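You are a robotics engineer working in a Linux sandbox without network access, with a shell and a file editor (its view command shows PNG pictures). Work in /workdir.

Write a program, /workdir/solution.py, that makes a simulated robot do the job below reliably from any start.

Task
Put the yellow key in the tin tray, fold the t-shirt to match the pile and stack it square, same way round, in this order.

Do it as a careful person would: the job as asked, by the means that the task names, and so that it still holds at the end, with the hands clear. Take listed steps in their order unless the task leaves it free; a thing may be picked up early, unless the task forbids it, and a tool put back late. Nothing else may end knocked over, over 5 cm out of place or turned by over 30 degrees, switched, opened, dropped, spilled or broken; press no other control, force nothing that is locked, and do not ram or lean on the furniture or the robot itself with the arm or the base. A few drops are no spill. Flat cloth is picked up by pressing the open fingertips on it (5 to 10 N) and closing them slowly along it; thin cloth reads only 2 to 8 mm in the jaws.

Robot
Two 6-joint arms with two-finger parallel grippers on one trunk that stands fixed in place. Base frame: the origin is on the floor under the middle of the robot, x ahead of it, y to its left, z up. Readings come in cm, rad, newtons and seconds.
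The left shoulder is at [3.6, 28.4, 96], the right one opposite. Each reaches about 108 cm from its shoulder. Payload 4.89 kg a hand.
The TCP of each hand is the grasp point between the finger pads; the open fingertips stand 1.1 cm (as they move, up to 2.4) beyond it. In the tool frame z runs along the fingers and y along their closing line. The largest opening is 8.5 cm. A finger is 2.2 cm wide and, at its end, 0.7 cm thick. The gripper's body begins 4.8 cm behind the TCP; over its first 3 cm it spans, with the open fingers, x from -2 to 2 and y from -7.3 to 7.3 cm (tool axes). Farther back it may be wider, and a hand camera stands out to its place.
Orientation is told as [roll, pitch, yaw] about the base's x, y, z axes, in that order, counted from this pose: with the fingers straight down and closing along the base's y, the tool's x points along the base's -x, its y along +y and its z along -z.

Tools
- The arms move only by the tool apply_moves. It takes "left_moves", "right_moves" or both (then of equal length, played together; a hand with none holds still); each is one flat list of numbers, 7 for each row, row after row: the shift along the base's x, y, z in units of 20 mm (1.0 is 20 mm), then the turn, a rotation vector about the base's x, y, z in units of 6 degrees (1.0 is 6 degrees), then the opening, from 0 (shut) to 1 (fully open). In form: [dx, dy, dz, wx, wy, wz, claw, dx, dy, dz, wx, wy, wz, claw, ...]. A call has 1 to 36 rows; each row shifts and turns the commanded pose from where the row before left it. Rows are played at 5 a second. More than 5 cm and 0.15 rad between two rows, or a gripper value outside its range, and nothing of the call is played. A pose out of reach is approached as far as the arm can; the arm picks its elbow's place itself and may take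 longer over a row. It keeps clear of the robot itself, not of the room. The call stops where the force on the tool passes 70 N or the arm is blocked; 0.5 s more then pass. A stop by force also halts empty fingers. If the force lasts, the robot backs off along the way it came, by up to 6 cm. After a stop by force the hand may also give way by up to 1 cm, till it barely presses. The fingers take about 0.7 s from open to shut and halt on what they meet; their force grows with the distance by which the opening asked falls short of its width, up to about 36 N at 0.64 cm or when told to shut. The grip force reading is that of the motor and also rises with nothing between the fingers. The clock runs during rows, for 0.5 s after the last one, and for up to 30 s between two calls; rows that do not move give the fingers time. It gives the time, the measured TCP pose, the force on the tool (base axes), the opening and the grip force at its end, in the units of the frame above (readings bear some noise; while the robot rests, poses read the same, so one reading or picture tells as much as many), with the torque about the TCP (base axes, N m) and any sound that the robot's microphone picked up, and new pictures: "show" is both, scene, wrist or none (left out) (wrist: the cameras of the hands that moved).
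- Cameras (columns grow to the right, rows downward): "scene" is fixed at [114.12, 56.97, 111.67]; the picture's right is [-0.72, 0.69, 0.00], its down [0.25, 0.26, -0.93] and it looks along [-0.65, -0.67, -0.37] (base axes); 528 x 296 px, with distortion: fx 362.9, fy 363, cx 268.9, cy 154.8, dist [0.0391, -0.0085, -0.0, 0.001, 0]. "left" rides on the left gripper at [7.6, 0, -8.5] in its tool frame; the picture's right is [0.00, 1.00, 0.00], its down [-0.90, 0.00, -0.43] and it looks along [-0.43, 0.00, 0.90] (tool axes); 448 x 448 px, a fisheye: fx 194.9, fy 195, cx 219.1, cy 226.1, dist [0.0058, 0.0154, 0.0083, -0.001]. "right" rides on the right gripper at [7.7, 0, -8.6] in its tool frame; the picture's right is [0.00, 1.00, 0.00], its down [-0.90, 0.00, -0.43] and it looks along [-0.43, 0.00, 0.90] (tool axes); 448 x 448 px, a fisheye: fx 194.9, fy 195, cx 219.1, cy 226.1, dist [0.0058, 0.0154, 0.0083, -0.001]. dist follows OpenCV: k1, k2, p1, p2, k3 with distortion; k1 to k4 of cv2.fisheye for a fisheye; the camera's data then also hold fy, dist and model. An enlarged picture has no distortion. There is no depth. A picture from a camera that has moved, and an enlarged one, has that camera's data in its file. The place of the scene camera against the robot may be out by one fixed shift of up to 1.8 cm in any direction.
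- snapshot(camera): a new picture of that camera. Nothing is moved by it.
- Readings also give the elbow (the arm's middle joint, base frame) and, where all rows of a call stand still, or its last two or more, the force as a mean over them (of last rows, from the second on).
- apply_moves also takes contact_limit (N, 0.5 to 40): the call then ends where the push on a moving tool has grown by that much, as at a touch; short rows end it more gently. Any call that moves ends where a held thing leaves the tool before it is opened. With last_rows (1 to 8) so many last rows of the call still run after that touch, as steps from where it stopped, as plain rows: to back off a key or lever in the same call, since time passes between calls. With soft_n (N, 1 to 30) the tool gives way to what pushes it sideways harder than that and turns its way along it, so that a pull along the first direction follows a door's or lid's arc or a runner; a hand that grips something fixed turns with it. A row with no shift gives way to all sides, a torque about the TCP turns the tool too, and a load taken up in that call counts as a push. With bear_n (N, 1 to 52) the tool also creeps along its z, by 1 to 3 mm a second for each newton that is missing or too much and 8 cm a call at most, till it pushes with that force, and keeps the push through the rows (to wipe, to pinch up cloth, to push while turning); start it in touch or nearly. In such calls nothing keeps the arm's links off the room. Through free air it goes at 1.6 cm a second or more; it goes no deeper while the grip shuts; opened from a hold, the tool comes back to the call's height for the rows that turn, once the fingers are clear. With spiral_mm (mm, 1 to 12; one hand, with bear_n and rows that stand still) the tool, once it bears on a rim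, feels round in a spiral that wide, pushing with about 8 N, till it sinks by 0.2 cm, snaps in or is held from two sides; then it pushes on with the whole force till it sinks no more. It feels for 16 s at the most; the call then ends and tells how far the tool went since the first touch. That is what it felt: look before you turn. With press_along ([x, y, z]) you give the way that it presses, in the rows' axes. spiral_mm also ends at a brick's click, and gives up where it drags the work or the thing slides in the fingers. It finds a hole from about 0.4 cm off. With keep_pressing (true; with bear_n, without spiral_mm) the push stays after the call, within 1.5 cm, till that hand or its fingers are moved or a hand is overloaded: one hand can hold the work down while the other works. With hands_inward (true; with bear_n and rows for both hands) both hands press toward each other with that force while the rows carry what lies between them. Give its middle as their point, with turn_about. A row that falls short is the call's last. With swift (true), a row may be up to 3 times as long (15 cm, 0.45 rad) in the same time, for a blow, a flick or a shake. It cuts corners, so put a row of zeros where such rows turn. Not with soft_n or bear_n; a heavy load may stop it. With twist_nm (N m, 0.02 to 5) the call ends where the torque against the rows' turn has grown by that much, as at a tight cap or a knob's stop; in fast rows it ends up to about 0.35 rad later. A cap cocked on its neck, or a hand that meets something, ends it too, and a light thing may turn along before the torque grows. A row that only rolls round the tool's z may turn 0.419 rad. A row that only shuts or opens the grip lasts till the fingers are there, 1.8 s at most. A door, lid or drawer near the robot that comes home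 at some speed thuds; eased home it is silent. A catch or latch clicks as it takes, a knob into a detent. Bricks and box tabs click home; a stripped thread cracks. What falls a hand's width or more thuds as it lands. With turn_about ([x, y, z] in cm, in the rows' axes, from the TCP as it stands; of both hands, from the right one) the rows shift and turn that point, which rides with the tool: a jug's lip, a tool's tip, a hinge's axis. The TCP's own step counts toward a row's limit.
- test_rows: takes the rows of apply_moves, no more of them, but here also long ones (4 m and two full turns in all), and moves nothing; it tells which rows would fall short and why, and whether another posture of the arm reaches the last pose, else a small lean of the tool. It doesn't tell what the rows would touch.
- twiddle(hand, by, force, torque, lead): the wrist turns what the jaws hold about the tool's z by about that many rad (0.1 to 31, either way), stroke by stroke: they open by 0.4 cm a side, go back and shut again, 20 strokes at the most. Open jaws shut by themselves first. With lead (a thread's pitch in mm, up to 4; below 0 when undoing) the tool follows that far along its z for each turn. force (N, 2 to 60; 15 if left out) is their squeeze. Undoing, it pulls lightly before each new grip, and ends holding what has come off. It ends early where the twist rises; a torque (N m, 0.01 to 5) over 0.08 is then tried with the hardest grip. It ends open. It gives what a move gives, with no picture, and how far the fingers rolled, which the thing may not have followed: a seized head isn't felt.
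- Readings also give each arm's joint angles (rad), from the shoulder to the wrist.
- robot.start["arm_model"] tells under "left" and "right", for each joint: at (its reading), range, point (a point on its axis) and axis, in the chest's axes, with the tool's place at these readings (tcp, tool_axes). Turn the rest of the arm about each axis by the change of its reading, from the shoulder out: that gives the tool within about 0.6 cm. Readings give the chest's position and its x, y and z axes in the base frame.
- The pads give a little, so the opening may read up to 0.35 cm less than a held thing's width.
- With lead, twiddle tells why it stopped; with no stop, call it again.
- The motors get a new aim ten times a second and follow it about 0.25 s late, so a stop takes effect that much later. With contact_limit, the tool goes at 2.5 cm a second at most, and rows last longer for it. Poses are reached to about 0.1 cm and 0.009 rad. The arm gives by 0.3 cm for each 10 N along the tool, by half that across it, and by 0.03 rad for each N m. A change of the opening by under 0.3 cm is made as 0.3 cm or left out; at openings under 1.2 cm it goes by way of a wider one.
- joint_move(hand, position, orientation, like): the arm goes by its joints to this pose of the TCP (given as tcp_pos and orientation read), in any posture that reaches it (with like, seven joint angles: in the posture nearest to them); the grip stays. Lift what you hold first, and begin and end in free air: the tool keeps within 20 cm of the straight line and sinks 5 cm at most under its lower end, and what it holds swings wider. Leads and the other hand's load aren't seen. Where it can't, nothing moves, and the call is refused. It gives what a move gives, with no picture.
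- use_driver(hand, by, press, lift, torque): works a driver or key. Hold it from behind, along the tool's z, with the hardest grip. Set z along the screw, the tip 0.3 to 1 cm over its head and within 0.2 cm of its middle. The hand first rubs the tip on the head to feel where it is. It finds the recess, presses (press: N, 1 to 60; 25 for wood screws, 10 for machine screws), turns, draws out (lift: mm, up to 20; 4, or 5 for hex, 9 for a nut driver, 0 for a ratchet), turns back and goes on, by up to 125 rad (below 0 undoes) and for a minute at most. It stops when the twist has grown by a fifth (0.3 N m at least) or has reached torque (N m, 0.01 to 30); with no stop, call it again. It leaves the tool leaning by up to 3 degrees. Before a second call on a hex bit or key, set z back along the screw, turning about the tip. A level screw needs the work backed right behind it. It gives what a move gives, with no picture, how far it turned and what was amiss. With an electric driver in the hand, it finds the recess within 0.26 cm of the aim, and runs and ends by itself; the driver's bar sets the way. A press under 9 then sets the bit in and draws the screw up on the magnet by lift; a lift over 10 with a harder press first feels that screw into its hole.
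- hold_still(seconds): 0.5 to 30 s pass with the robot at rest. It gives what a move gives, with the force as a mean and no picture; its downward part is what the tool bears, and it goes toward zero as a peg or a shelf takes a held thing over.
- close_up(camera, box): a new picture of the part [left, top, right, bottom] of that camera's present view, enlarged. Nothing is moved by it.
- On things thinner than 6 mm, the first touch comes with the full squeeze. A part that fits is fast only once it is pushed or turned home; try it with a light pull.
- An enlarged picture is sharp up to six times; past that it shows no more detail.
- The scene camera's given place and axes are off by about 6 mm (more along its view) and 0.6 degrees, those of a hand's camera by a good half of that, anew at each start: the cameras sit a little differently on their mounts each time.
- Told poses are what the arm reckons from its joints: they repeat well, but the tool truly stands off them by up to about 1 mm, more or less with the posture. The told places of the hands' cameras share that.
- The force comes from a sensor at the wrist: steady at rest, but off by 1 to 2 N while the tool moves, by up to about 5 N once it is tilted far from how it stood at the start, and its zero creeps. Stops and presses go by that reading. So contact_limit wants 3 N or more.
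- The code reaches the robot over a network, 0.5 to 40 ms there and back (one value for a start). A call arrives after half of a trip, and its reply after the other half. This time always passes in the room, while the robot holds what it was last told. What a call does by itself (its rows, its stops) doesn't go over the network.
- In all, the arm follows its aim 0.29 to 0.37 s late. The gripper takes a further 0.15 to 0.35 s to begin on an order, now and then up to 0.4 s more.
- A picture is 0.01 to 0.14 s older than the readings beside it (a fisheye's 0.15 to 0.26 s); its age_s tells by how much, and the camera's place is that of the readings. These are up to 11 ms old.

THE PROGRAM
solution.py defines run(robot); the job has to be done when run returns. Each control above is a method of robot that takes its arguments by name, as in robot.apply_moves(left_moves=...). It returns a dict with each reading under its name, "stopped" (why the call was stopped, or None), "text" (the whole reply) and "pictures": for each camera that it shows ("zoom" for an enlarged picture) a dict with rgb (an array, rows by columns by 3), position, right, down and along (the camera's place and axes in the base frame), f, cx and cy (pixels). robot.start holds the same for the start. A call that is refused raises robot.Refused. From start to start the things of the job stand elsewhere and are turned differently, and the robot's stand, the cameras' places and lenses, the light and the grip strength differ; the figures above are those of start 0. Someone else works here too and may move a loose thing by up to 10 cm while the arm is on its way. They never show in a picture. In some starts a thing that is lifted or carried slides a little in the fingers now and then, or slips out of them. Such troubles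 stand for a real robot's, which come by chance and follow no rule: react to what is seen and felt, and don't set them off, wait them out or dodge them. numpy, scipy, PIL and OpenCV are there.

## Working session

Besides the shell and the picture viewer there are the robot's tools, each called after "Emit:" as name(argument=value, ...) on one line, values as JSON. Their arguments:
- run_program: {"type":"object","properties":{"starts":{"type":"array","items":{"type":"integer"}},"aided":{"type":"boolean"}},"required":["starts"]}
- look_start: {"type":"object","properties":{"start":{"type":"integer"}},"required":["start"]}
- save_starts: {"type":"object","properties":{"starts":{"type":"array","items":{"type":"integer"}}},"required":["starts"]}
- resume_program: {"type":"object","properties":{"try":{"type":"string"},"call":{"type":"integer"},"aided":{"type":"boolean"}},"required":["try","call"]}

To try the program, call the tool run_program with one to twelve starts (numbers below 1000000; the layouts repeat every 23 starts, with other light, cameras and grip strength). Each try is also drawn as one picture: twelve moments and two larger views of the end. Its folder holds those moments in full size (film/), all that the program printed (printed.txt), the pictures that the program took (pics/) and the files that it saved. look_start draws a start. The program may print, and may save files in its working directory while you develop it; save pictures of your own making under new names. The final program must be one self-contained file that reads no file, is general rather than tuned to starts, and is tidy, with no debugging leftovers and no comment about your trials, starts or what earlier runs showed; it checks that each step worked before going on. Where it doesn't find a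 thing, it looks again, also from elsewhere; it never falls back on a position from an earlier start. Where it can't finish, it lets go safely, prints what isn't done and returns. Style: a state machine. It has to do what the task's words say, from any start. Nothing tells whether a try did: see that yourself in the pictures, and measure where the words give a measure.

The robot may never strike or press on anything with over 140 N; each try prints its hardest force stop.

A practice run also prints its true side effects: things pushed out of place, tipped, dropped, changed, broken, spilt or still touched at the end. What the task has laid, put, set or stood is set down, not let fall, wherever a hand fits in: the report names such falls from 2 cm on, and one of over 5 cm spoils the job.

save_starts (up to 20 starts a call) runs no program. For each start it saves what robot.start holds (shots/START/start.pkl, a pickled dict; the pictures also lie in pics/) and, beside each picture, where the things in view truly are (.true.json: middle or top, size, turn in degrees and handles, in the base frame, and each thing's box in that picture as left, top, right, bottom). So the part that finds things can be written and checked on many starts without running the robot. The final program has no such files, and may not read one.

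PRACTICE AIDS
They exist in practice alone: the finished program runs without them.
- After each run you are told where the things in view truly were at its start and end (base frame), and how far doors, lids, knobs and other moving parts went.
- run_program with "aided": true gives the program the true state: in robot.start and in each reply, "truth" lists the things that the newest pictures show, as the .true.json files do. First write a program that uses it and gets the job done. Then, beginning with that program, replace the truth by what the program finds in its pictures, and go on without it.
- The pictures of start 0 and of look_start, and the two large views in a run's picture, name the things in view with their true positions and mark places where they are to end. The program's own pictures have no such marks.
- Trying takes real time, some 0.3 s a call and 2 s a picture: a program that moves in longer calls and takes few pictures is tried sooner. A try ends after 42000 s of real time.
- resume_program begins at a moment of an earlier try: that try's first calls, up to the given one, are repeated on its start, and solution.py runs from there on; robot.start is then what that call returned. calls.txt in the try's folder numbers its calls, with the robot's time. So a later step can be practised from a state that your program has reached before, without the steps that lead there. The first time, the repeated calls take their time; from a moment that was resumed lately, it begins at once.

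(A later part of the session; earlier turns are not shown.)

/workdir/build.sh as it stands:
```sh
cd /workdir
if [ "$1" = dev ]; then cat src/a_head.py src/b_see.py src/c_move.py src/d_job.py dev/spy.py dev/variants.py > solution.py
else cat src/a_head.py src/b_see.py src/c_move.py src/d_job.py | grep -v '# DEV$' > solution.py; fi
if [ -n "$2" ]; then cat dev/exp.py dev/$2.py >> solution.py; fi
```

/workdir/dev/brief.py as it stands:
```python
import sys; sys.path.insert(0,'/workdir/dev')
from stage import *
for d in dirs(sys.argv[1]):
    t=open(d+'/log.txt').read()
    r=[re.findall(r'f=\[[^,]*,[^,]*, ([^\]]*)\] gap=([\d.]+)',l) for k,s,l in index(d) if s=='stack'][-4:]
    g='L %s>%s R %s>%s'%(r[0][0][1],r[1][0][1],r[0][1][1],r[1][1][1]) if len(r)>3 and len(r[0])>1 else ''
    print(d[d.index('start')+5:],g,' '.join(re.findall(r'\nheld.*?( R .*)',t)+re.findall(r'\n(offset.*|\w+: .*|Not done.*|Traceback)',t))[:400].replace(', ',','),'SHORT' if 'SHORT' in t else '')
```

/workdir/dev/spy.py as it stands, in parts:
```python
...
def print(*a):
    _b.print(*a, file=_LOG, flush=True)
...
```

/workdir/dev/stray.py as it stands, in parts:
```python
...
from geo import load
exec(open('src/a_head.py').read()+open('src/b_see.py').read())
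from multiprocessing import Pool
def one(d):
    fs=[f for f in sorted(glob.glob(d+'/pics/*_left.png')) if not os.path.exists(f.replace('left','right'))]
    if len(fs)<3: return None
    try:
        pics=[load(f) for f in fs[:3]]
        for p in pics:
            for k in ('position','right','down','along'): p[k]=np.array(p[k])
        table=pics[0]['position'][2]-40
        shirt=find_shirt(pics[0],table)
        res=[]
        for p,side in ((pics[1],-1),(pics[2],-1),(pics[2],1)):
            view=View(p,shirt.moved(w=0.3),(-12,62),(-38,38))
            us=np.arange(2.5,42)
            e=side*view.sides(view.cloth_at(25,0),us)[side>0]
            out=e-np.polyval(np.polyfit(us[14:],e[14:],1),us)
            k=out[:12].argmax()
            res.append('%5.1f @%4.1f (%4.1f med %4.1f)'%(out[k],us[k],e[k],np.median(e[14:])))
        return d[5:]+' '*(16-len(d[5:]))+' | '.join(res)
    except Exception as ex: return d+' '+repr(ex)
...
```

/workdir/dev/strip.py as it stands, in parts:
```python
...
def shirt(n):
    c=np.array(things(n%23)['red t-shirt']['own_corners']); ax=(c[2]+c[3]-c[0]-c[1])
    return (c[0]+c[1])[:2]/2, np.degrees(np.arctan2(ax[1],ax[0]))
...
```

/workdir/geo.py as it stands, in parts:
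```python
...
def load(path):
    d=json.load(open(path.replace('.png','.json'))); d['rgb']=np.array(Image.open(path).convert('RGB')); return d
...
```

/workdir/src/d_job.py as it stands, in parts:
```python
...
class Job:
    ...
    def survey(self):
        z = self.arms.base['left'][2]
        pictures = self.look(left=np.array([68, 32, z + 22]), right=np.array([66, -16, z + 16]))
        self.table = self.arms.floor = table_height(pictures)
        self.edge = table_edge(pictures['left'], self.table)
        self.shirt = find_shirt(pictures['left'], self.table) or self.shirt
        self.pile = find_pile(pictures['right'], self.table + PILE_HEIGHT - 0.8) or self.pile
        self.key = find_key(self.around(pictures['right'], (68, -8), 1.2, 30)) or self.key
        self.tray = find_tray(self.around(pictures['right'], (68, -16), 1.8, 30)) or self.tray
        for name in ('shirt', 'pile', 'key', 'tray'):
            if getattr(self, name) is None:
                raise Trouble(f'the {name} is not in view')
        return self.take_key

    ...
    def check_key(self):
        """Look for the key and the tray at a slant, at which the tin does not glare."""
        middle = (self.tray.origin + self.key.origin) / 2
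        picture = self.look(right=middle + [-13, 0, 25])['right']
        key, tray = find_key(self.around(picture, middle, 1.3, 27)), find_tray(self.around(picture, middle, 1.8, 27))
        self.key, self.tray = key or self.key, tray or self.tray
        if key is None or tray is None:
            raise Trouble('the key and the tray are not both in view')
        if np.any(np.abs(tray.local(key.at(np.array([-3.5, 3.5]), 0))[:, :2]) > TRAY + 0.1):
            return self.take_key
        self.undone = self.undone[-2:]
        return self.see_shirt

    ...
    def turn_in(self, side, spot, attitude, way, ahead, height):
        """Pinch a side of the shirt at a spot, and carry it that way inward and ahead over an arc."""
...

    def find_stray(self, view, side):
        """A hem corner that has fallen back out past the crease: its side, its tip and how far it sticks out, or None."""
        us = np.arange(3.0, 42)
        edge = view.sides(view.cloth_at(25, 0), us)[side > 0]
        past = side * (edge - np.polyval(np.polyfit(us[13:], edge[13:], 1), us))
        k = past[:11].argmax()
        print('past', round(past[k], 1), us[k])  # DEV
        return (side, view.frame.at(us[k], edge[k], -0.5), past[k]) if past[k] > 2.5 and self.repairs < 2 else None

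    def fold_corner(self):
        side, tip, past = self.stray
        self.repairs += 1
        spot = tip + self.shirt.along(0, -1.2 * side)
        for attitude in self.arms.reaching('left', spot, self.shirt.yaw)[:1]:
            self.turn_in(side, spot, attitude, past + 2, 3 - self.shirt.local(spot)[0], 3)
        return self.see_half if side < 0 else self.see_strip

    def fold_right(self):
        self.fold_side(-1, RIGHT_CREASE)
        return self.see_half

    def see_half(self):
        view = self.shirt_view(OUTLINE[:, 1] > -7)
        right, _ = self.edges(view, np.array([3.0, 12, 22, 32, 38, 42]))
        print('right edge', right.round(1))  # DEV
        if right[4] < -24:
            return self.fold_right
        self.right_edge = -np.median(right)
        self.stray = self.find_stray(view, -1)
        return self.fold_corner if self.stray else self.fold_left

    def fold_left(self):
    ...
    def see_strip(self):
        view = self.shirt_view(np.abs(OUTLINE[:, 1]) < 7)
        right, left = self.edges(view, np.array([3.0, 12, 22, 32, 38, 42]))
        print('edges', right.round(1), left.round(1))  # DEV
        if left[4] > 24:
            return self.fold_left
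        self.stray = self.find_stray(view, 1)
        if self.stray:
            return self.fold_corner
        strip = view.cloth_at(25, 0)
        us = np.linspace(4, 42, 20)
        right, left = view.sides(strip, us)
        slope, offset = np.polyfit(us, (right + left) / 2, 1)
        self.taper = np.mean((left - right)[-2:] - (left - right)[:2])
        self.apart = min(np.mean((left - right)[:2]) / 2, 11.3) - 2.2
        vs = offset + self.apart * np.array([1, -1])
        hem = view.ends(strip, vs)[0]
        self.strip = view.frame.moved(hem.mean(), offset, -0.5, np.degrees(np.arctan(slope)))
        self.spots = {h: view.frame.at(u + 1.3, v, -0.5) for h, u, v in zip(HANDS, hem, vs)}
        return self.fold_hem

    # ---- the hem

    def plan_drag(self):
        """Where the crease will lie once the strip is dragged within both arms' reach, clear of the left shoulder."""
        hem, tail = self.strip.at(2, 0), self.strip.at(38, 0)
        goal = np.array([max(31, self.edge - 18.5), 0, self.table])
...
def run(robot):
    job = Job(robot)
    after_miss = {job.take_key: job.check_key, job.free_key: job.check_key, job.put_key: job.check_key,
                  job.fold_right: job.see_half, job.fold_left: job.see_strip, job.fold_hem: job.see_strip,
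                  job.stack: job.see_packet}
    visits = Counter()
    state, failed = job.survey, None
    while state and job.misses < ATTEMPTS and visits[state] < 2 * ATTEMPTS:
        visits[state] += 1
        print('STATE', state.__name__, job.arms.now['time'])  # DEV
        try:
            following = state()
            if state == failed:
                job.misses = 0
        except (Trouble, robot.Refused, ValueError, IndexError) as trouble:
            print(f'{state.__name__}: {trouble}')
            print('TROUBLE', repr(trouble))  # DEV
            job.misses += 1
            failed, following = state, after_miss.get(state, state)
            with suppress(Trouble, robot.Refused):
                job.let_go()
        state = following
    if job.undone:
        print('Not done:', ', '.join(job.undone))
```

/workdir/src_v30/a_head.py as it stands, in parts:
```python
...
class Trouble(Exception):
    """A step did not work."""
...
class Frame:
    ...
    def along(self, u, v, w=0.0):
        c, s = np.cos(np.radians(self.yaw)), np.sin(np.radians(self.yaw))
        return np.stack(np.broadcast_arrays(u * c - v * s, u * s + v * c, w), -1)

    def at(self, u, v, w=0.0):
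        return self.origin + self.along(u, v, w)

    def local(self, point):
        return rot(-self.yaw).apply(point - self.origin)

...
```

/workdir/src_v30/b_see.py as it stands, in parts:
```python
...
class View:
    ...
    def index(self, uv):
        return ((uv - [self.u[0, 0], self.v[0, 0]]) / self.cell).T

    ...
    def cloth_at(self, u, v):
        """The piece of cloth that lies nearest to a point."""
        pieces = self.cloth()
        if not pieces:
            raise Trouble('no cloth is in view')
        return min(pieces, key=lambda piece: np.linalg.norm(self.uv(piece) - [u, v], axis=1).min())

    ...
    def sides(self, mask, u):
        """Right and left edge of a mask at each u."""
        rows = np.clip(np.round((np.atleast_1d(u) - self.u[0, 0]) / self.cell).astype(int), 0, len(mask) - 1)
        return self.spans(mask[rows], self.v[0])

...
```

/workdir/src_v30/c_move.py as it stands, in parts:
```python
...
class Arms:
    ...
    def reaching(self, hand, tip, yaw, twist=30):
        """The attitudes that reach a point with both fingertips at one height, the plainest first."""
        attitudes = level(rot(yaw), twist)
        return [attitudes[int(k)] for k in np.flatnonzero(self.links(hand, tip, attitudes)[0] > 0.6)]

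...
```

```bash
cd /workdir && python3 - <<'EOF'
p='src/d_job.py'; s=open(p).read()
def rep(a,b):
    global s
    assert s.count(a)==1,(s.count(a),a)
    s=s.replace(a,b)
old=s[s.index("    def find_stray(self, view, side):"):s.index("    def fold_right(self):")]
new='''    def find_stray(self, view, side):
        """The tip of a hem corner that has fallen back out past the crease and how far it sticks out, or None."""
        us = np.arange(3.0, 42)
        edge = view.sides(view.cloth_at(25, 0), us)[side > 0]
        past = side * (edge - np.polyval(np.polyfit(us[13:], edge[13:], 1), us))
        k = past[:11].argmax()
        print('past', round(past[k], 1), us[k])  # DEV
        return (view.frame.at(us[k], edge[k], -0.5), past[k]) if past[k] > 2.5 and self.repairs < 3 else None

    def fold_corner(self, side):
        """Turn a stray hem corner back in."""
        tip, past = self.stray
        self.repairs += 1
        spot = tip + self.shirt.along(0, -1.2 * side)
        attitudes = self.arms.reaching('left', spot, self.shirt.yaw)
        if not attitudes:
            raise Trouble('a corner of the hem is out of reach')
        self.turn_in(side, spot, attitudes[0], past + 2, 3 - self.shirt.local(spot)[0], 3)

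'''
s=s.replace(old,new)
rep("""        return self.fold_corner if self.stray else self.fold_left
""","""        return self.fold_right_corner if self.stray else self.fold_left

    def fold_right_corner(self):
        self.fold_corner(-1)
        return self.see_half
""")
rep("""            return self.fold_corner
""","""            return self.fold_left_corner
""")
rep("""        return self.fold_hem

    # ---- the hem""","""        return self.fold_hem

    def fold_left_corner(self):
        self.fold_corner(1)
        return self.see_strip

    # ---- the hem""")
rep("""                  job.fold_right: job.see_half, job.fold_left: job.see_strip, job.fold_hem: job.see_strip,
                  job.stack: job.see_packet}""","""                  job.fold_right: job.see_half, job.fold_right_corner: job.see_half,
                  job.fold_left: job.see_strip, job.fold_left_corner: job.see_strip,
                  job.fold_hem: job.see_strip, job.stack: job.see_packet}""")
open(p,'w').write(s)
EOF
sh build.sh dev; cat dev/mock2.py | head -120
```

```text
"""Kinematic stand-in with drawn pictures, only to catch errors before a slow run."""
import sys, pickle, numpy as np, cv2, time
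sys.path.insert(0,'/workdir')
from layouts import things, pile
G={}
src=open('/workdir/solution.py').read(); exec(compile(src,'solution.py','exec'),G)
Rot,Frame,HO=G['Rot'],G['Frame'],G['HALF_OUTLINE']
jobs=[]; J=G['Job']; init=J.__init__
def i2(s,r): init(s,r); jobs.append(s)
J.__init__=i2
def rect(a,b,c,d): return np.array([(a,c),(b,c),(b,d),(a,d)],float)
class Mock:
    class Refused(Exception): pass
    def __init__(s,n):
        s.start=pickle.load(open(f'/workdir/shots/{n}/start.pkl','rb')); s.s=dict(s.start); T=things(n)
        c=np.array(T['red t-shirt']['own_corners']); ax=(c[2]+c[3]-c[0]-c[1])
        s.F=Frame(np.array([*(c[0]+c[1])[:2]/2,74.3]),np.degrees(np.arctan2(ax[1],ax[0])))
        p={0:(91.4,-22.3,-2),14:(93.5,-16.5,17)}.get(n,pile(n)); s.G=Frame(np.array([p[0],p[1],77.3]),p[2])
        s.K=Frame(np.array([*T['yellow key']['centre'][:2],75.2]),T['yellow key']['yaw']+90); s.T=Frame(np.array([*T['tin tray']['centre'][:2],75.8]),T['tin tray']['yaw'])
        s.edge={4:45,2:45,16:45,22:45,15:45,0:55,5:55,8:55,10:55,20:55,13:60,14:60}.get(n,50); s.stage=0; s.claw={'left':1,'right':1}; s.worst={}; s.key=True; s.off=0; s.path=[]
        k=s.start['pictures']['left']; c,r=np.meshgrid(np.arange(448),np.arange(448)); x=(c-k['cx'])/k['f']; y=(r-k['cy'])/k['fy']; t=np.hypot(x,y)+1e-9
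        s.ray=np.stack([x/t*np.sin(t),y/t*np.sin(t),np.cos(t)],-1); s.k=k
    def render(s,h):
        R=Rot.from_euler('xyz',s.s[h+'_orientation'])*Rot.from_euler('y',180,degrees=True); p=np.array(s.s[h+'_tcp_pos'])+R.apply([7.6,0,-8.5])
        A=R.apply([[0,1,0],[-.902,0,-.431],[-.431,0,.902]]); d=s.ray@A; im=np.full((448,448,3),(50,35,28),np.uint8)
        def draw(F,poly,col):
            t=(F.origin[2]-p[2])/np.minimum(d[...,2],-1e-3); uv=F.local((p+d*t[...,None]).reshape(-1,3))[:,:2].reshape(448,448,2)
            m=np.zeros((1500,1500),np.uint8); cv2.fillPoly(m,[np.round((poly+[10,75])*10).astype(np.int32)+[100,0]][:1] if 0 else [np.round((poly+[20,60])*10).astype(np.int32)],1)
            q=((uv+[20,60])*10).astype(np.float32); im[cv2.remap(m,q[...,0],q[...,1],cv2.INTER_NEAREST)>0]=col
        draw(Frame(np.array([0,0,74.])),rect(s.edge,s.edge+76,-50,75),(220,220,215))
        full=np.vstack([HO,HO[::-1]*[1,-1]]); st=s.stage
        if st>=1: full[:,1]=np.maximum(full[:,1],-10.6)
        if st>=2: full[:,1]=np.minimum(full[:,1],10.6)
        if st==3: full[:,0]=np.maximum(full[:,0],25.5)
        if st<4: draw(s.F,full,(205,95,85))
        draw(s.G,rect(-11.6,11.6,-10.5,10.5),(205,95,85))
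        if st>=4: draw(s.G.moved(w=2),rect(-6,0,-3,3)+[0,s.off],(230,230,230))
        draw(s.T,rect(-5.5,5.5,-4.25,4.25),(70,70,70)); draw(s.T,rect(-4.9,4.9,-3.65,3.65),(170,170,170))
        if s.key:
            for r,c in ((rect(-3.9,.4,-1,1),(230,190,60)),(rect(0,3.9,-.5,.5),(230,190,60)),(rect(-3,-.3,-.7,.7),(230,230,230))): draw(s.K,r,c)
        return dict(s.k,rgb=im,position=p,right=A[0],down=A[1],along=A[2],dist=np.zeros(4))
    def test_rows(s,**kw): return dict(text='every row is in reach')
    def snapshot(s,camera): return dict(s.s,pictures={camera:s.render(camera)})
    def note(s,k,v):
        if v<s.worst.get(k,(1e9,))[0]: s.worst[k]=(round(float(v),1),round(s.s['time']))
    def apply_moves(s,show='none',contact_limit=None,**kw):
        H=[h for h in ('left','right') if h+'_moves' in kw]; rows={h:np.array(kw[h+'_moves']).reshape(-1,7) for h in H}; A=jobs[-1].arms; s.s['stopped']=None
        n=len(rows[H[0]]); assert n<=36 and all(len(r)==n for r in rows.values())
        P={h:(np.array(s.s[h+'_tcp_pos']),Rot.from_euler('xyz',s.s[h+'_orientation'])) for h in ('left','right')}
        for i in range(n):
            for h in H:
                r=rows[h][i]; assert np.linalg.norm(r[:3])*2<=5 and np.radians(np.linalg.norm(r[3:6])*6)<=0.15 and 0<=r[6]<=1,r
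                P[h]=(P[h][0]+2*r[:3],Rot.from_rotvec(np.radians(6*r[3:6]))*P[h][1])
                if s.claw[h]==0 and r[6]>0 and h=='left': s.stage+=1
                if h=='right' and abs(s.claw[h]*8.5-1.3)<.01 and r[6]*8.5>2:
                    s.K=Frame(s.T.origin-[0,0,.4],s.T.yaw); s.key=True
                if s.stage>=4 and len(H)==1 and h=='right' and r[6]==0: s.off=0
                s.claw[h]=r[6]
            L={h:A.links(h,P[h][0]+2.35*P[h][1].apply([0,0,-1]),Rot.concatenate([P[h][1]])) for h in P}
            for h in H:
                s.note('reach'+h[0],L[h][0][0]); s.note('cam',L[h][1][0]-74)
                x=P[h][1].apply([1,0,0]); lk=L[h][2][0,7]-L[h][2][0,10]; z=P[h][1].apply([0,0,-1]); s.note('j6',175-abs(np.degrees(np.arctan2(np.cross(lk,x)@z,lk@x)))); s.note('x',P[h][0][0])
            s.path.append((s.s['time'],dict(P)))
            s.note('apart',(G['cdist'](L['left'][2][0],L['right'][2][0])-L['left'][3][:,None]-L['right'][3]).min())
            if s.stage==2 and s.claw['left']==0 and len(H)==2:
                hd=(P['left'][0]+P['right'][0])/2; tail=s.F.at(38,0); v=(tail-hd)[:2]
                if np.linalg.norm(v)>36: s.F=Frame(np.array([*hd[:2],74.3]),np.degrees(np.arctan2(v[1],v[0]))).moved(-2)
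            if contact_limit:
                p,R=P[H[0]]; low=min((p+R.apply([0,k*s.claw[H[0]]*4.25,-2.15]))[2] for k in (-1,1))
                if low<74.2+4*(s.stage>=4)+(0.6 if abs(s.claw[H[0]]*8.5-1.3)<.01 else 0): s.s['stopped']='touch'; break
        for h in H:
            s.s[h+'_tcp_pos']=P[h][0].round(2).tolist(); s.s[h+'_orientation']=P[h][1].as_euler('xyz').round(3).tolist(); g=s.claw[h]*8.5
            s.s[h+'_finger_gap']=1.88 if abs(g-1.3)<.01 else round(max(0.7,g),2)
            if abs(g-1.3)<.01: s.key=False
        s.s['time']+=(i+1)*0.2+0.5
        return dict(s.s,text='',pictures={h:s.render(h) for h in H} if show!='none' else {})
if __name__=='__main__':
    import io,contextlib,traceback
    G['SHOTS']=G['TOFILE']=False
    for n in map(int,sys.argv[2:]):
        m=Mock(n); o=io.StringIO()
        try:
            with contextlib.redirect_stdout(o): G['run'](m)
        except Exception: o.write(traceback.format_exc()[-700:]); print(o.getvalue()[-1100:])
        if sys.argv[1]=='v': print(o.getvalue())
        elif 'TROUBLE' in o.getvalue() or 'CRASH' in o.getvalue(): print(o.getvalue()[-700:])
        print(n,'t',round(m.s['time']),m.worst,[l[l.find('start'):] if l[0]=='h' else l[5:] for l in o.getvalue().split('\n') if l.startswith(('held','spot'))],'packet',np.round([*jobs[-1].packet.origin[:2],jobs[-1].packet.yaw]) if jobs[-1].packet else None)
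```

```bash
cd /workdir && (python3 dev/mock2.py q 1 13 17 > /tmp/m1.txt 2>&1 & python3 dev/mock2.py q 18 14 0 > /tmp/m2.txt 2>&1 & python3 dev/mock2.py q 4 8 10 > /tmp/m3.txt 2>&1 & python3 dev/mock2.py q 11 15 22 > /tmp/m4.txt 2>&1; wait); cut -c1-420 /tmp/m?.txt; python3 - <<'EOF'
import sys,glob,os,numpy as np
sys.path.insert(0,'/workdir'); os.chdir('/workdir')
from geo import load
G={}; exec(''.join(open('src/'+f).read() for f in ('a_head.py','b_see.py','c_move.py','d_job.py')),G)
for d in ('runs/030_start24','runs/030_start70','runs/030_start25'):
    fs=[f for f in sorted(glob.glob(d+'/pics/*_left.png')) if not os.path.exists(f.replace('left','right'))]
    pics=[load(f) for f in fs[:3]]
    for p in pics:
        for k in ('position','right','down','along'): p[k]=np.array(p[k])
    J=G['Job'].__new__(G['Job']); J.table=pics[0]['position'][2]-40; J.repairs=0
    J.shirt=G['find_shirt'](pics[0],J.table)
    for p,f in ((pics[0],'see_shirt'),(pics[1],'see_half')):
        J.look=lambda **k:{'left':p}; J.park=lambda h:None
        print(f,getattr(J,f)().__name__)
    if J.stray: print(J.stray, J.shirt.local(J.stray[0]))
EOF
```

```text
1 t 104 {'reachl': (0.2, 22), 'cam': (6.6, 41), 'j6': (75.2, 9), 'x': (31.2, 57), 'reachr': (0.7, 82), 'apart': (0.6, 87)} ['[ 33.  -22.5   0. ] [  0. -14.  -1.] 20.8', '[37.3 26.   0. ] [ 0. -2. -1.] 27.8', 'start -11.0 height 24.4 end 8.4'] packet [67. 21.  0.]
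13 t 108 {'reachl': (0.0, 85), 'cam': (3.7, 40), 'j6': (58.6, 50), 'x': (41.0, 58), 'reachr': (0.5, 94), 'apart': (1.0, 91)} ['[ 37.3 -26.    0. ] [  0. -26. -14.] 27.8', '[37.3 26.   0. ] [  0. -32.  -9.] 27.8', 'start -8.25 height 26.9 end 8.4'] packet [77. 24.  3.]
17 t 106 {'reachl': (0.0, 83), 'cam': (5.9, 25), 'j6': (75.7, 49), 'x': (31.2, 57), 'reachr': (0.7, 93), 'apart': (-0.1, 89)} ['[ 37.3 -26.    0. ] [  0. -22.  -4.] 27.8', '[37.3 26.   0. ] [ 0.  0. -4.] 27.8', 'start -6.25 height 26.9 end 8.4'] packet [67. 19.  1.]
18 t 104 {'reachl': (0.1, 80), 'cam': (6.3, 23), 'j6': (88.4, 47), 'x': (30.7, 55), 'reachr': (0.8, 80), 'apart': (-0.5, 86)} ['[ 37.3 -26.    0. ] [  0. -20.   4.] 27.8', '[37.3 26.   0. ] [0. 0. 4.] 27.8', 'start -8.5 height 26.9 end 8.4'] packet [66. 17.  4.]
14 t 106 {'reachl': (0.3, 22), 'cam': (3.6, 78), 'j6': (58.7, 49), 'x': (41.2, 57), 'reachr': (0.1, 55), 'apart': (1.4, 83)} ['[ 37.3 -26.    0. ] [  0. -22. -12.] 27.8', '[37.3 26.   0. ] [  0. -28.  -2.] 27.8', 'start -11.0 height 24.4 end 8.4'] packet [77. 34.  1.]
0 t 105 {'reachl': (0.1, 35), 'cam': (3.2, 25), 'j6': (85.2, 49), 'x': (35.7, 57), 'reachr': (0.2, 72), 'apart': (0.7, 88)} ['[ 35.5 -25.    0. ] [  0. -34.  -1.] 25.8', '[37.3 26.   0. ] [0. 0. 4.] 27.8', 'start -11.0 height 24.4 end 8.4'] packet [72. 21.  4.]
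4 t 105 {'reachl': (0.2, 22), 'cam': (9.0, 26), 'j6': (70.3, 49), 'x': (30.7, 57), 'reachr': (0.5, 92), 'apart': (2.2, 72)} ['[ 37.3 -26.    0. ] [ 0. -6. -7.] 27.8', '[37.3 26.   0. ] [ 0.  0. -7.] 27.8', 'start -11.0 height 24.4 end 8.4'] packet [66. 20.  1.]
8 t 105 {'reachl': (0.2, 36), 'cam': (5.9, 28), 'j6': (57.8, 58), 'x': (36.3, 58), 'reachr': (0.0, 56), 'apart': (1.5, 75)} ['[ 37.3 -26.    0. ] [  0. -20.  -4.] 27.8', '[37.3 26.   0. ] [ -0. -16.   1.] 27.8', 'start -11.0 height 24.4 end 8.4'] packet [72. 34.  1.]
10 t 105 {'reachl': (0.3, 22), 'cam': (7.1, 26), 'j6': (76.7, 50), 'x': (36.1, 57), 'reachr': (0.2, 72), 'apart': (0.7, 88)} ['[ 37.3 -26.    0. ] [  0. -16.  -4.] 27.8', '[37.3 26.   0. ] [0. 0. 1.] 27.8', 'start -11.0 height 24.4 end 8.4'] packet [72. 25.  1.]
11 t 104 {'reachl': (0.6, 21), 'cam': (7.9, 25), 'j6': (68.3, 9), 'x': (31.3, 57), 'reachr': (0.7, 82), 'apart': (2.0, 76)} ['[ 37.3 -26.    0. ] [  0. -12.  -2.] 27.8', '[37.3 26.   0. ] [ 0.  0. -2.] 27.8', 'start -11.0 height 24.4 end 8.4'] packet [67. 28.  0.]
15 t 104 {'reachl': (-0.1, 21), 'cam': (9.1, 40), 'j6': (76.0, 48), 'x': (30.8, 57), 'reachr': (0.7, 79), 'apart': (2.0, 76)} ['[ 37.3 -26.    0. ] [-0. -4.  1.] 27.8', '[37.3 26.   0. ] [0. 0. 1.] 27.8', 'start -11.0 height 24.4 end 8.4'] packet [66. 25.  1.]
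22 t 106 {'reachl': (0.2, 22), 'cam': (7.1, 26), 'j6': (80.9, 13), 'x': (30.2, 57), 'reachr': (0.8, 83), 'apart': (1.0, 89)} ['[ 37.3 -26.    0. ] [  0. -16.   5.] 27.8', '[37.3 26.   0. ] [0. 0. 5.] 27.8', 'start -11.0 height 24.4 end 8.4'] packet [66. 22.  5.]
share 0.75
see_shirt fold_right
share 0.74
right edge [-10.7  -9.7  -8.2  -8.5  -9.3  -9.5]
past 6.0 6.0
see_half fold_right_corner
(array([65.87418652,  7.18407793, 74.28      ]), np.float64(6.033846153846241)) [  6.26345363 -13.49380449   0.        ]
share 0.95
see_shirt fold_right
share 0.65
right edge [-10.1  -8.6  -8.5  -9.1  -9.8 -10. ]
past 5.1 6.0
see_half fold_right_corner
(array([66.27505774,  7.85772436, 74.22      ]), np.float64(5.101538461538537)) [  5.86598955 -12.52322441   0.        ]
share 0.6
see_shirt fold_right
share 0.72
right edge [-9.2 -9.3 -9.2 -9.  -9.4 -9.7]
past 0.3 10.0
see_half fold_left
```

Emit:
run_program(starts=[24,47,93,36,40,41,27,31,33,34,38,45], aided=true)

```text
start 24: the program ran to its end; ended at 145 s after 66 calls; force stops 0; side effects: none; picture: runs/031_start24/film.png
truly, at the start (base frame, cm): yellow key middle [58.7, -4.5, 74.9], turned 12.0 degrees; key tray top [60.0, -22.0, 74.4], turned -90.0 degrees; red t-shirt middle [86.5, 21.0, 74.2], its own corners (two of the hem, then the upper outer ends) [[60.3, 3.1, 74.2], [60.8, 39.6, 74.3], [99.6, 48.2, 74.3], [98.8, -6.7, 74.3]], the middle of its top edge [108.9, 20.7, 74.2], 100% lying open; tin tray middle [60.0, -22.0, 75.1], turned -90.0 degrees; folded red t-shirt middle [84.7, -17.7, 77.1], turned -80.0 degrees
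truly, at the end (base frame, cm): yellow key middle [59.8, -21.4, 75.3], turned -1.0 degrees; key tray top [60.0, -22.0, 74.4], turned -90.0 degrees; red t-shirt middle [84.8, -17.4, 79.2], its own corners (two of the hem, then the upper outer ends) [[94.9, -11.1, 79.4], [96.9, -23.6, 78.1], [87.2, -16.1, 78.2], [88.9, -21.3, 79.1]], the middle of its top edge [96.8, -14.1, 78.8], 31% lying open; folded red t-shirt middle [84.7, -17.7, 77.1], turned -80.0 degrees; folded red t-shirt middle [85.0, -17.9, 75.0], turned -83.0 degrees; tin tray middle [60.0, -22.0, 75.1], turned -90.0 degrees

start 47: the program ran to its end; ended at 140 s after 66 calls; force stops 0; side effects: none; picture: runs/031_start47/film.png
truly, at the start (base frame, cm): yellow key middle [58.7, -4.5, 74.9], turned 12.0 degrees; key tray top [60.0, -22.0, 74.4], turned -90.0 degrees; red t-shirt middle [86.5, 21.0, 74.2], its own corners (two of the hem, then the upper outer ends) [[60.3, 3.1, 74.2], [60.8, 39.6, 74.3], [99.6, 48.2, 74.3], [98.8, -6.7, 74.3]], the middle of its top edge [108.9, 20.7, 74.2], 100% lying open; tin tray middle [60.0, -22.0, 75.1], turned -90.0 degrees; folded red t-shirt middle [84.7, -17.7, 77.1], turned -80.0 degrees; folded red t-shirt middle [85.0, -17.9, 75.0], turned -83.0 degrees
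truly, at the end (base frame, cm): yellow key middle [60.4, -21.9, 75.3], turned -2.0 degrees; key tray top [60.0, -22.0, 74.4], turned -90.0 degrees; red t-shirt middle [84.2, -17.0, 79.4], its own corners (two of the hem, then the upper outer ends) [[94.6, -11.0, 79.4], [96.9, -22.6, 79.5], [86.2, -15.1, 78.2], [88.3, -21.3, 80.2]], the middle of its top edge [96.1, -14.3, 78.9], 29% lying open; folded red t-shirt middle [84.7, -17.7, 77.1], turned -80.0 degrees; folded red t-shirt middle [85.0, -17.9, 75.0], turned -83.0 degrees; tin tray middle [60.0, -22.0, 75.1], turned -90.0 degrees

start 93: the program ran to its end; ended at 31 s after 15 calls; force stops 0; side effects: none; picture: runs/031_start93/film.png
truly, at the start (base frame, cm): yellow key middle [58.7, -4.5, 74.9], turned 12.0 degrees; key tray top [60.0, -22.0, 74.4], turned -90.0 degrees; red t-shirt middle [86.5, 21.0, 74.2], its own corners (two of the hem, then the upper outer ends) [[60.3, 3.1, 74.2], [60.8, 39.6, 74.3], [99.6, 48.3, 74.3], [98.8, -6.6, 74.3]], the middle of its top edge [108.9, 20.7, 74.2], 100% lying open; tin tray middle [60.0, -22.0, 75.1], turned -90.0 degrees; folded red t-shirt middle [84.7, -17.7, 77.1], turned -80.0 degrees
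truly, at the end (base frame, cm): yellow key middle [58.7, -4.5, 74.9], turned 12.0 degrees; key tray top [60.0, -22.0, 74.4], turned -90.0 degrees; red t-shirt middle [86.5, 21.0, 74.2], its own corners (two of the hem, then the upper outer ends) [[60.3, 3.1, 74.2], [60.8, 39.6, 74.3], [99.6, 48.3, 74.3], [98.8, -6.6, 74.3]], the middle of its top edge [108.9, 20.7, 74.2], 100% lying open; folded red t-shirt middle [84.7, -17.7, 77.1], turned -80.0 degrees; folded red t-shirt middle [85.0, -17.8, 75.0], turned -83.0 degrees; tin tray middle [60.0, -22.0, 75.1], turned -90.0 degrees

start 36: the program ran to its end; ended at 134 s after 59 calls; force stops 0; side effects: none; picture: runs/031_start36/film.png
truly, at the start (base frame, cm): yellow key middle [74.3, -2.8, 74.9], turned -87.0 degrees; key tray top [70.0, -27.0, 74.4], turned -90.0 degrees; red t-shirt middle [93.1, 25.1, 74.2], its own corners (two of the hem, then the upper outer ends) [[63.5, 13.7, 74.2], [72.3, 49.0, 74.3], [112.0, 48.6, 74.3], [98.7, -4.6, 74.3]], the middle of its top edge [114.8, 19.6, 74.2], 100% lying open; tin tray middle [70.0, -27.0, 75.1], turned -90.0 degrees; folded red t-shirt middle [92.1, -30.3, 77.1], turned -98.0 degrees; folded red t-shirt middle [91.7, -31.8, 75.0], turned -101.0 degrees
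truly, at the end (base frame, cm): yellow key middle [69.4, -26.8, 75.3], turned 178.0 degrees; key tray top [70.0, -27.0, 74.4], turned -90.0 degrees; red t-shirt middle [90.9, -31.5, 79.0], its own corners (two of the hem, then the upper outer ends) [[103.4, -23.3, 78.7], [101.2, -42.4, 75.2], [92.9, -32.0, 78.3], [92.9, -35.6, 79.0]], the middle of its top edge [102.5, -31.9, 78.9], 30% lying open; folded red t-shirt middle [92.1, -30.3, 77.1], turned -98.0 degrees; folded red t-shirt middle [91.7, -31.8, 75.0], turned -101.0 degrees; tin tray middle [70.0, -27.0, 75.1], turned -90.0 degrees

start 40: the program ran to its end; ended at 126 s after 59 calls; force stops 0; side effects: none; picture: runs/031_start40/film.png
truly, at the start (base frame, cm): yellow key middle [67.9, -19.0, 74.9], turned 48.0 degrees; key tray top [60.0, -32.0, 74.4], turned -90.0 degrees; red t-shirt middle [83.6, 19.0, 74.2], its own corners (two of the hem, then the upper outer ends) [[56.3, 2.8, 74.2], [59.1, 39.1, 74.3], [98.3, 45.4, 74.3], [94.2, -9.3, 74.3]], the middle of its top edge [105.9, 17.3, 74.2], 100% lying open; tin tray middle [60.0, -32.0, 75.1], turned -90.0 degrees; folded red t-shirt middle [93.7, -27.3, 77.1], turned -84.0 degrees; folded red t-shirt middle [94.0, -27.7, 75.0], turned -87.0 degrees
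truly, at the end (base frame, cm): yellow key middle [60.0, -31.9, 75.3], turned 0.0 degrees; key tray top [60.0, -32.0, 74.4], turned -90.0 degrees; red t-shirt middle [92.4, -26.8, 79.3], its own corners (two of the hem, then the upper outer ends) [[100.4, -15.0, 78.2], [104.5, -33.4, 78.3], [96.5, -28.3, 78.2], [96.5, -31.1, 79.4]], the middle of its top edge [104.1, -22.6, 78.7], 31% lying open; folded red t-shirt middle [93.7, -27.3, 77.1], turned -84.0 degrees; folded red t-shirt middle [94.0, -27.7, 75.0], turned -87.0 degrees; switch carton middle [67.0, 77.0, 74.9], turned -96.0 degrees

start 41: the program ran to its end; ended at 129 s after 59 calls; force stops 0; side effects: none; picture: runs/031_start41/film.png
truly, at the start (base frame, cm): yellow key middle [60.3, -18.5, 74.9], turned 97.0 degrees; key tray top [59.6, -29.1, 74.4], turned -141.0 degrees; red t-shirt middle [79.0, 18.0, 74.2], its own corners (two of the hem, then the upper outer ends) [[54.3, -1.8, 74.2], [51.9, 34.6, 74.3], [89.9, 46.2, 74.3], [93.4, -8.5, 74.3]], the middle of its top edge [101.4, 19.5, 74.2], 100% lying open; tin tray middle [59.6, -29.1, 75.1], turned -141.0 degrees; folded red t-shirt middle [90.1, -29.8, 77.1], turned -91.0 degrees; folded red t-shirt middle [89.8, -30.8, 75.0], turned -94.0 degrees
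truly, at the end (base frame, cm): yellow key middle [59.7, -29.1, 75.3], turned 130.0 degrees; key tray top [59.6, -29.1, 74.4], turned -141.0 degrees; red t-shirt middle [89.7, -29.7, 79.2], its own corners (two of the hem, then the upper outer ends) [[99.3, -19.7, 78.6], [100.9, -39.7, 77.4], [93.9, -29.1, 78.2], [94.1, -33.9, 79.0]], the middle of its top edge [102.0, -28.5, 78.4], 31% lying open; folded red t-shirt middle [90.1, -29.8, 77.1], turned -91.0 degrees; folded red t-shirt middle [89.8, -30.8, 75.0], turned -94.0 degrees; switch carton middle [67.0, 77.0, 74.9], turned -96.0 degrees; tin tray middle [59.6, -29.1, 75.1], turned -141.0 degrees

start 27: the program ran to its end; ended at 124 s after 59 calls; force stops 0; side effects: none; picture: runs/031_start27/film.png
truly, at the start (base frame, cm): yellow key middle [49.8, -9.5, 74.9], turned -152.0 degrees; key tray top [55.0, -27.0, 74.4], turned -90.0 degrees; red t-shirt middle [78.4, 20.3, 74.2], its own corners (two of the hem, then the upper outer ends) [[50.5, 5.2, 74.2], [54.7, 41.4, 74.2], [94.2, 46.1, 74.3], [87.8, -8.5, 74.3]], the middle of its top edge [100.6, 17.7, 74.2], 100% lying open; tin tray middle [55.0, -27.0, 75.1], turned -90.0 degrees; folded red t-shirt middle [86.2, -23.1, 77.1], turned -107.0 degrees; folded red t-shirt middle [85.8, -23.9, 75.0], turned -110.0 degrees
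truly, at the end (base frame, cm): yellow key middle [54.8, -27.5, 75.3], turned 179.0 degrees; key tray top [55.0, -27.0, 74.4], turned -90.0 degrees; red t-shirt middle [85.4, -23.0, 79.5], its own corners (two of the hem, then the upper outer ends) [[97.8, -21.0, 78.6], [93.4, -31.4, 78.3], [88.3, -18.9, 78.2], [87.8, -29.3, 80.1]], the middle of its top edge [96.9, -28.2, 78.3], 28% lying open; folded red t-shirt middle [86.2, -23.1, 77.1], turned -107.0 degrees; folded red t-shirt middle [85.8, -23.9, 75.0], turned -110.0 degrees; switch carton middle [62.0, 82.0, 74.9], turned -96.0 degrees; tin tray middle [55.0, -27.0, 75.1], turned -90.0 degrees

start 31: the program ran to its end; ended at 133 s after 64 calls; force stops 0; side effects: none; picture: runs/031_start31/film.png
truly, at the start (base frame, cm): yellow key middle [69.5, 9.0, 74.9], turned 40.0 degrees; key tray top [65.0, -12.0, 74.4], turned -90.0 degrees; red t-shirt middle [90.3, 34.3, 74.2], its own corners (two of the hem, then the upper outer ends) [[63.1, 18.0, 74.2], [65.7, 54.4, 74.3], [105.0, 60.8, 74.3], [100.9, 6.0, 74.3]], the middle of its top edge [112.6, 32.7, 74.2], 100% lying open; tin tray middle [65.0, -12.0, 75.1], turned -90.0 degrees
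truly, at the end (base frame, cm): yellow key middle [64.8, -12.0, 75.3], turned 4.0 degrees; key tray top [65.0, -12.0, 74.4], turned -90.0 degrees; red t-shirt middle [90.6, -7.7, 79.5], its own corners (two of the hem, then the upper outer ends) [[103.1, -2.8, 78.7], [98.8, -18.7, 78.2], [90.8, -4.7, 78.2], [93.9, -12.8, 78.9]], the middle of its top edge [101.9, -10.9, 78.9], 26% lying open; folded red t-shirt middle [89.7, -9.4, 77.1], turned -106.0 degrees; folded red t-shirt middle [89.3, -10.3, 75.0], turned -108.0 degrees; tin tray middle [65.0, -12.0, 75.1], turned -90.0 degrees

start 33: the program ran to its end; ended at 131 s after 61 calls; force stops 0; side effects: none; picture: runs/031_start33/film.png
truly, at the start (base frame, cm): yellow key middle [68.4, -6.5, 74.9], turned -78.0 degrees; key tray top [65.0, -22.0, 74.4], turned -90.0 degrees; red t-shirt middle [82.9, 25.1, 74.2], its own corners (two of the hem, then the upper outer ends) [[57.3, 6.4, 74.2], [56.6, 42.9, 74.3], [95.1, 52.8, 74.3], [96.1, -2.1, 74.3]], the middle of its top edge [105.3, 25.5, 74.2], 100% lying open; tin tray middle [65.0, -22.0, 75.1], turned -90.0 degrees; folded red t-shirt middle [85.2, -21.7, 77.1], turned -90.0 degrees; folded red t-shirt middle [85.0, -22.6, 75.0], turned -92.0 degrees
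truly, at the end (base frame, cm): yellow key middle [65.4, -22.0, 75.3], turned -2.0 degrees; key tray top [65.0, -22.0, 74.4], turned -90.0 degrees; red t-shirt middle [85.3, -22.4, 79.3], its own corners (two of the hem, then the upper outer ends) [[95.2, -12.9, 78.7], [95.3, -27.9, 78.3], [88.0, -19.3, 78.2], [89.3, -27.3, 80.0]], the middle of its top edge [97.6, -22.3, 77.8], 29% lying open; folded red t-shirt middle [85.2, -21.7, 77.1], turned -90.0 degrees; folded red t-shirt middle [85.0, -22.6, 75.0], turned -92.0 degrees; tin tray middle [65.0, -22.0, 75.1], turned -90.0 degrees

start 34: the program ran to its end; ended at 128 s after 59 calls; force stops 0; side effects: none; picture: runs/031_start34/film.png
truly, at the start (base frame, cm): yellow key middle [60.2, -10.1, 74.9], turned 3.0 degrees; key tray top [60.0, -22.0, 74.4], turned -90.0 degrees; red t-shirt middle [83.2, 28.0, 74.2], its own corners (two of the hem, then the upper outer ends) [[56.6, 10.7, 74.2], [57.9, 47.1, 74.3], [96.9, 54.9, 74.3], [94.9, 0.1, 74.3]], the middle of its top edge [105.6, 27.1, 74.2], 100% lying open; tin tray middle [60.0, -22.0, 75.1], turned -90.0 degrees; folded red t-shirt middle [85.4, -17.7, 77.1], turned -110.0 degrees; folded red t-shirt middle [85.0, -18.3, 75.0], turned -112.0 degrees
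truly, at the end (base frame, cm): yellow key middle [60.2, -22.0, 75.3], turned 0.0 degrees; key tray top [60.0, -22.0, 74.4], turned -90.0 degrees; red t-shirt middle [86.0, -16.4, 79.3], its own corners (two of the hem, then the upper outer ends) [[98.1, -9.9, 78.0], [93.0, -30.1, 77.6], [88.2, -14.8, 78.2], [89.6, -21.8, 78.9]], the middle of its top edge [97.2, -20.5, 78.7], 29% lying open; folded red t-shirt middle [85.4, -17.7, 77.1], turned -110.0 degrees; folded red t-shirt middle [85.0, -18.3, 75.0], turned -112.0 degrees; tin tray middle [60.0, -22.0, 75.1], turned -90.0 degrees

start 38: the program ran to its end; ended at 124 s after 59 calls; force stops 0; side effects: none; picture: runs/031_start38/film.png
truly, at the start (base frame, cm): yellow key middle [60.9, -8.1, 74.9], turned 20.0 degrees; key tray top [60.0, -22.0, 74.4], turned -90.0 degrees; red t-shirt middle [77.4, 25.1, 74.2], its own corners (two of the hem, then the upper outer ends) [[51.9, 6.2, 74.2], [51.0, 42.7, 74.3], [89.4, 52.9, 74.3], [90.8, -2.0, 74.3]], the middle of its top edge [99.8, 25.7, 74.2], 100% lying open; tin tray middle [60.0, -22.0, 75.1], turned -90.0 degrees; folded red t-shirt middle [85.4, -21.5, 77.1], turned -107.0 degrees; folded red t-shirt middle [85.0, -22.4, 75.0], turned -109.0 degrees
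truly, at the end (base frame, cm): yellow key middle [60.0, -22.4, 75.3], turned -2.0 degrees; key tray top [60.0, -22.0, 74.4], turned -90.0 degrees; red t-shirt middle [85.1, -20.3, 79.4], its own corners (two of the hem, then the upper outer ends) [[98.6, -15.1, 78.7], [93.1, -31.6, 78.8], [88.0, -17.7, 78.2], [87.5, -25.8, 80.0]], the middle of its top edge [96.1, -24.5, 79.2], 27% lying open; folded red t-shirt middle [85.4, -21.5, 77.1], turned -107.0 degrees; folded red t-shirt middle [85.0, -22.4, 75.0], turned -109.0 degrees; tin tray middle [60.0, -22.0, 75.1], turned -90.0 degrees

start 45: the program ran to its end; ended at 131 s after 59 calls; force stops 0; side effects: none; picture: runs/031_start45/film.png
truly, at the start (base frame, cm): yellow key middle [57.2, -12.0, 74.9], turned -127.0 degrees; key tray top [55.0, -27.0, 74.4], turned -90.0 degrees; red t-shirt middle [80.1, 23.1, 74.2], its own corners (two of the hem, then the upper outer ends) [[55.7, 2.7, 74.2], [52.7, 39.1, 74.3], [90.5, 51.5, 74.3], [95.0, -3.2, 74.3]], the middle of its top edge [102.4, 24.9, 74.2], 100% lying open; tin tray middle [55.0, -27.0, 75.1], turned -90.0 degrees; folded red t-shirt middle [82.1, -27.7, 77.1], turned -77.0 degrees; folded red t-shirt middle [82.3, -27.8, 75.0], turned -80.0 degrees
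truly, at the end (base frame, cm): yellow key middle [54.9, -26.9, 75.3], turned -178.0 degrees; key tray top [55.0, -27.0, 74.4], turned -90.0 degrees; red t-shirt middle [81.1, -28.7, 79.3], its own corners (two of the hem, then the upper outer ends) [[90.4, -18.9, 78.8], [91.9, -31.7, 78.3], [81.7, -24.3, 78.2], [86.4, -33.1, 79.6]], the middle of its top edge [93.4, -26.8, 78.9], 28% lying open; folded red t-shirt middle [82.1, -27.7, 77.1], turned -77.0 degrees; folded red t-shirt middle [82.3, -27.8, 75.0], turned -80.0 degrees; tin tray middle [55.0, -27.0, 75.1], turned -90.0 degrees
```

```bash
cd /workdir; cut -c1-220 runs/031_start93/log.txt; ls runs/031_start93/pics; python3 dev/brief.py 031 2>&1 | cut -c1-260 | head -80
```

```text
{}
STATE survey 0.0
  #1 t=2.4 real=7 l [77.1, 32.0, 110.9] o=[0, -10, 0] f=[0.3, -0.4, -0.6] gap=8.51 gf=0.0 | r [75.2, -16.0, 104.9] o=[0, -10, 0] f=[-0.1, -0.3, -0.1] gap=8.51 gf=0.0   PIC
   top_z 74.7 c [86.5, 21.0, 74.2]
survey: the shirt is not in view
TROUBLE Trouble('the shirt is not in view')
STATE survey 2.4
  #2 t=6.3 real=6 l [80.8, 36.7, 110.9] o=[0, -10, 0] f=[0.2, -0.7, -0.2] gap=8.51 gf=0.0 | r [78.7, -11.2, 104.9] o=[0, -10, 0] f=[0.3, -0.8, 0.2] gap=8.51 gf=0.0   PIC
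   top_z 74.7 c [86.5, 21.0, 74.2]
survey: the shirt is not in view
TROUBLE Trouble('the shirt is not in view')
STATE survey 6.3
  #3 t=10.2 real=6 l [76.6, 25.0, 110.9] o=[0, -10, 0] f=[0.6, -0.3, 0.1] gap=8.51 gf=0.1 | r [74.6, -23.0, 104.9] o=[0, -10, 0] f=[0.1, -0.2, -0.1] gap=8.51 gf=0.1   PIC
   top_z 74.7 c [86.5, 21.0, 74.2]
survey: the shirt is not in view
TROUBLE Trouble('the shirt is not in view')
STATE survey 10.2
  #4 t=14.2 real=5 l [74.0, 37.5, 110.9] o=[0, -10, 0] f=[-0.2, -1.2, -0.6] gap=8.51 gf=0.0 | r [72.0, -10.5, 104.9] o=[0, -10, 0] f=[0.4, -0.3, 0.5] gap=8.51 gf=0.0   PIC
   top_z 74.7 c [86.5, 21.0, 74.2]
survey: the shirt is not in view
TROUBLE Trouble('the shirt is not in view')
STATE survey 14.2
  #5 t=18.2 real=5 l [82.0, 30.8, 110.9] o=[0, -10, 0] f=[0.0, -0.7, -0.5] gap=8.51 gf=0.1 | r [80.0, -17.2, 104.9] o=[0, -10, 0] f=[0.0, 0.2, 0.4] gap=8.51 gf=0.0   PIC
   top_z 74.7 c [86.5, 21.0, 74.2]
survey: the shirt is not in view
TROUBLE Trouble('the shirt is not in view')
STATE survey 18.2
  #6 t=22.0 real=5 l [72.9, 28.3, 110.9] o=[0, -10, 0] f=[0.1, -0.8, -0.2] gap=8.51 gf=0.1 | r [70.8, -19.7, 104.9] o=[0, -10, 0] f=[0.4, -0.2, 0.0] gap=8.51 gf=0.0   PIC
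   top_z 74.7 c [86.5, 21.0, 74.2]
survey: the shirt is not in view
TROUBLE Trouble('the shirt is not in view')
Not done: put the key in the tray, fold the t-shirt, stack it square on the pile
STATE measure 0
  #7 t=26.4 real=10 r [86.1, -6.7, 97.9] o=[0, -10, 0] f=[0.2, -0.3, 0.4] gap=8.51 gf=0.1   PIC
   top_z 74.7 c [86.5, 21.0, 74.2]
  #8 t=28.7 real=7 r [89.4, -29.4, 97.9] o=[0, -10, 0] f=[0.5, -0.2, 0.3] gap=8.51 gf=0.1   PIC
   top_z 74.7 c [86.5, 21.0, 74.2]
  #9 t=30.6 real=5 r [87.7, -18.0, 101.9] o=[0, -10, 0] f=[0.6, -0.5, 0.2] gap=8.51 gf=0.1   PIC
   top_z 74.7 c [86.5, 21.0, 74.2]
TRUTH {'name': 'yellow key', 'centre': [58.7, -4.5, 74.9], 'size': [2.0, 7.8, 1.7], 'yaw': 12.0, 'tilt': 3, 'foot_top_z': [73.9, 75.9]}
TRUTH {'name': 'key tray', 'top': [60.0, -22.0, 74.4], 'size': [10.4, 7.9], 'yaw': -90.0}
TRUTH {'name': 'red t-shirt', 'centre': [86.5, 21.0, 74.2], 'corners': [[98.8, -6.6, 74.3], [99.6, 48.3, 74.3], [60.8, 39.6, 74.3], [60.3, 3.1, 74.2]], 'top_z': 74.7, 'own_corners': [[60.3, 3.1, 74.2], [60.8, 39.6, 74.3]
TRUTH {'name': 'folded red t-shirt', 'centre': [84.7, -17.7, 77.1], 'size': [21.5, 24.4, 2.1], 'yaw': -80.0, 'tilt': 0, 'foot_top_z': [76.1, 78.1]}
TRUTH {'name': 'folded red t-shirt', 'centre': [85.0, -17.8, 75.0], 'size': [21.5, 24.4, 2.1], 'yaw': -83.0, 'tilt': 0, 'foot_top_z': [73.8, 76.2]}
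TRUTH {'name': 'tin tray', 'centre': [60.0, -22.0, 75.1], 'size': [11.0, 8.5, 2.2], 'yaw': -90.0, 'tilt': 0, 'foot_top_z': [74.0, 76.2]}
000_left.json
000_left.png
000_right.json
000_right.png
000_scene.json
000_scene.png
002_left.json
002_left.png
002_right.json
002_right.png
004_left.json
004_left.png
004_right.json
004_right.png
007_left.json
007_left.png
007_right.json
007_right.png
010_left.json
010_left.png
010_right.json
010_right.png
012_left.json
012_left.png
012_right.json
012_right.png
015_left.json
015_left.png
015_right.json
015_right.png
016_right.json
016_right.png
018_right.json
018_right.png
019_right.json
019_right.png
24   R 8.7 start -11.0 height 24.4 end 8.4 offset 1.2 outline [[-10.6,12.2],[-11.0,11.4]] 
27   R 10.2 start -11.0 height 24.4 end 8.4 offset -0.1 outline [[-11.2,11.2],[-10.2,10.0]] 
31   R 8.7 start -11.0 height 24.4 end 8.4 offset 2.6 outline [[-10.6,12.8],[-9.2,11.8]] see_stack: the shirt does not lie square on the pile offset 2.9 outline [[-9.2,12.8],[-8.6,12.0]] see_stack: the shirt does not lie square on the pile offset 2.6 outline [
33   R 9.2 start -11.0 height 24.4 end 8.4 survey: the key is not in view offset -0.4 outline [[-10.4,12.4],[-10.8,9.4]] 
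34   R 9.0 start -11.0 height 24.4 end 8.4 offset 2.1 outline [[-10.6,11.6],[-9.6,12.2]] 
36   R 9.1 start -9.0 height 26.4 end 8.4 offset -0.5 outline [[-11.4,11.2],[-11.8,10.0]] 
38   R 9.6 start -11.0 height 24.4 end 8.4 offset 0.8 outline [[-11.0,11.8],[-10.0,11.4]] 
40   R 8.3 start -6.75 height 26.9 end 8.4 offset 1.8 outline [[-12.0,10.8],[-11.0,12.0]] 
41   R 9.4 start -9.5 height 25.9 end 8.4 offset 0.9 outline [[-11.2,11.8],[-11.0,11.6]] 
45   R 9.0 start -11.0 height 24.4 end 8.4 offset -0.7 outline [[-11.8,11.5],[-10.8,9.4]] 
47   R 9.0 start -11.0 height 24.4 end 8.4 offset 1.1 outline [[-10.6,11.6],[-10.4,11.6]] 
93  survey: the shirt is not in view survey: the shirt is not in view survey: the shirt is not in view survey: the shirt is not in view survey: the shirt is not in view survey: the shirt is not in view Not done: put the key in the tray,fold the t-shirt,stack i
```

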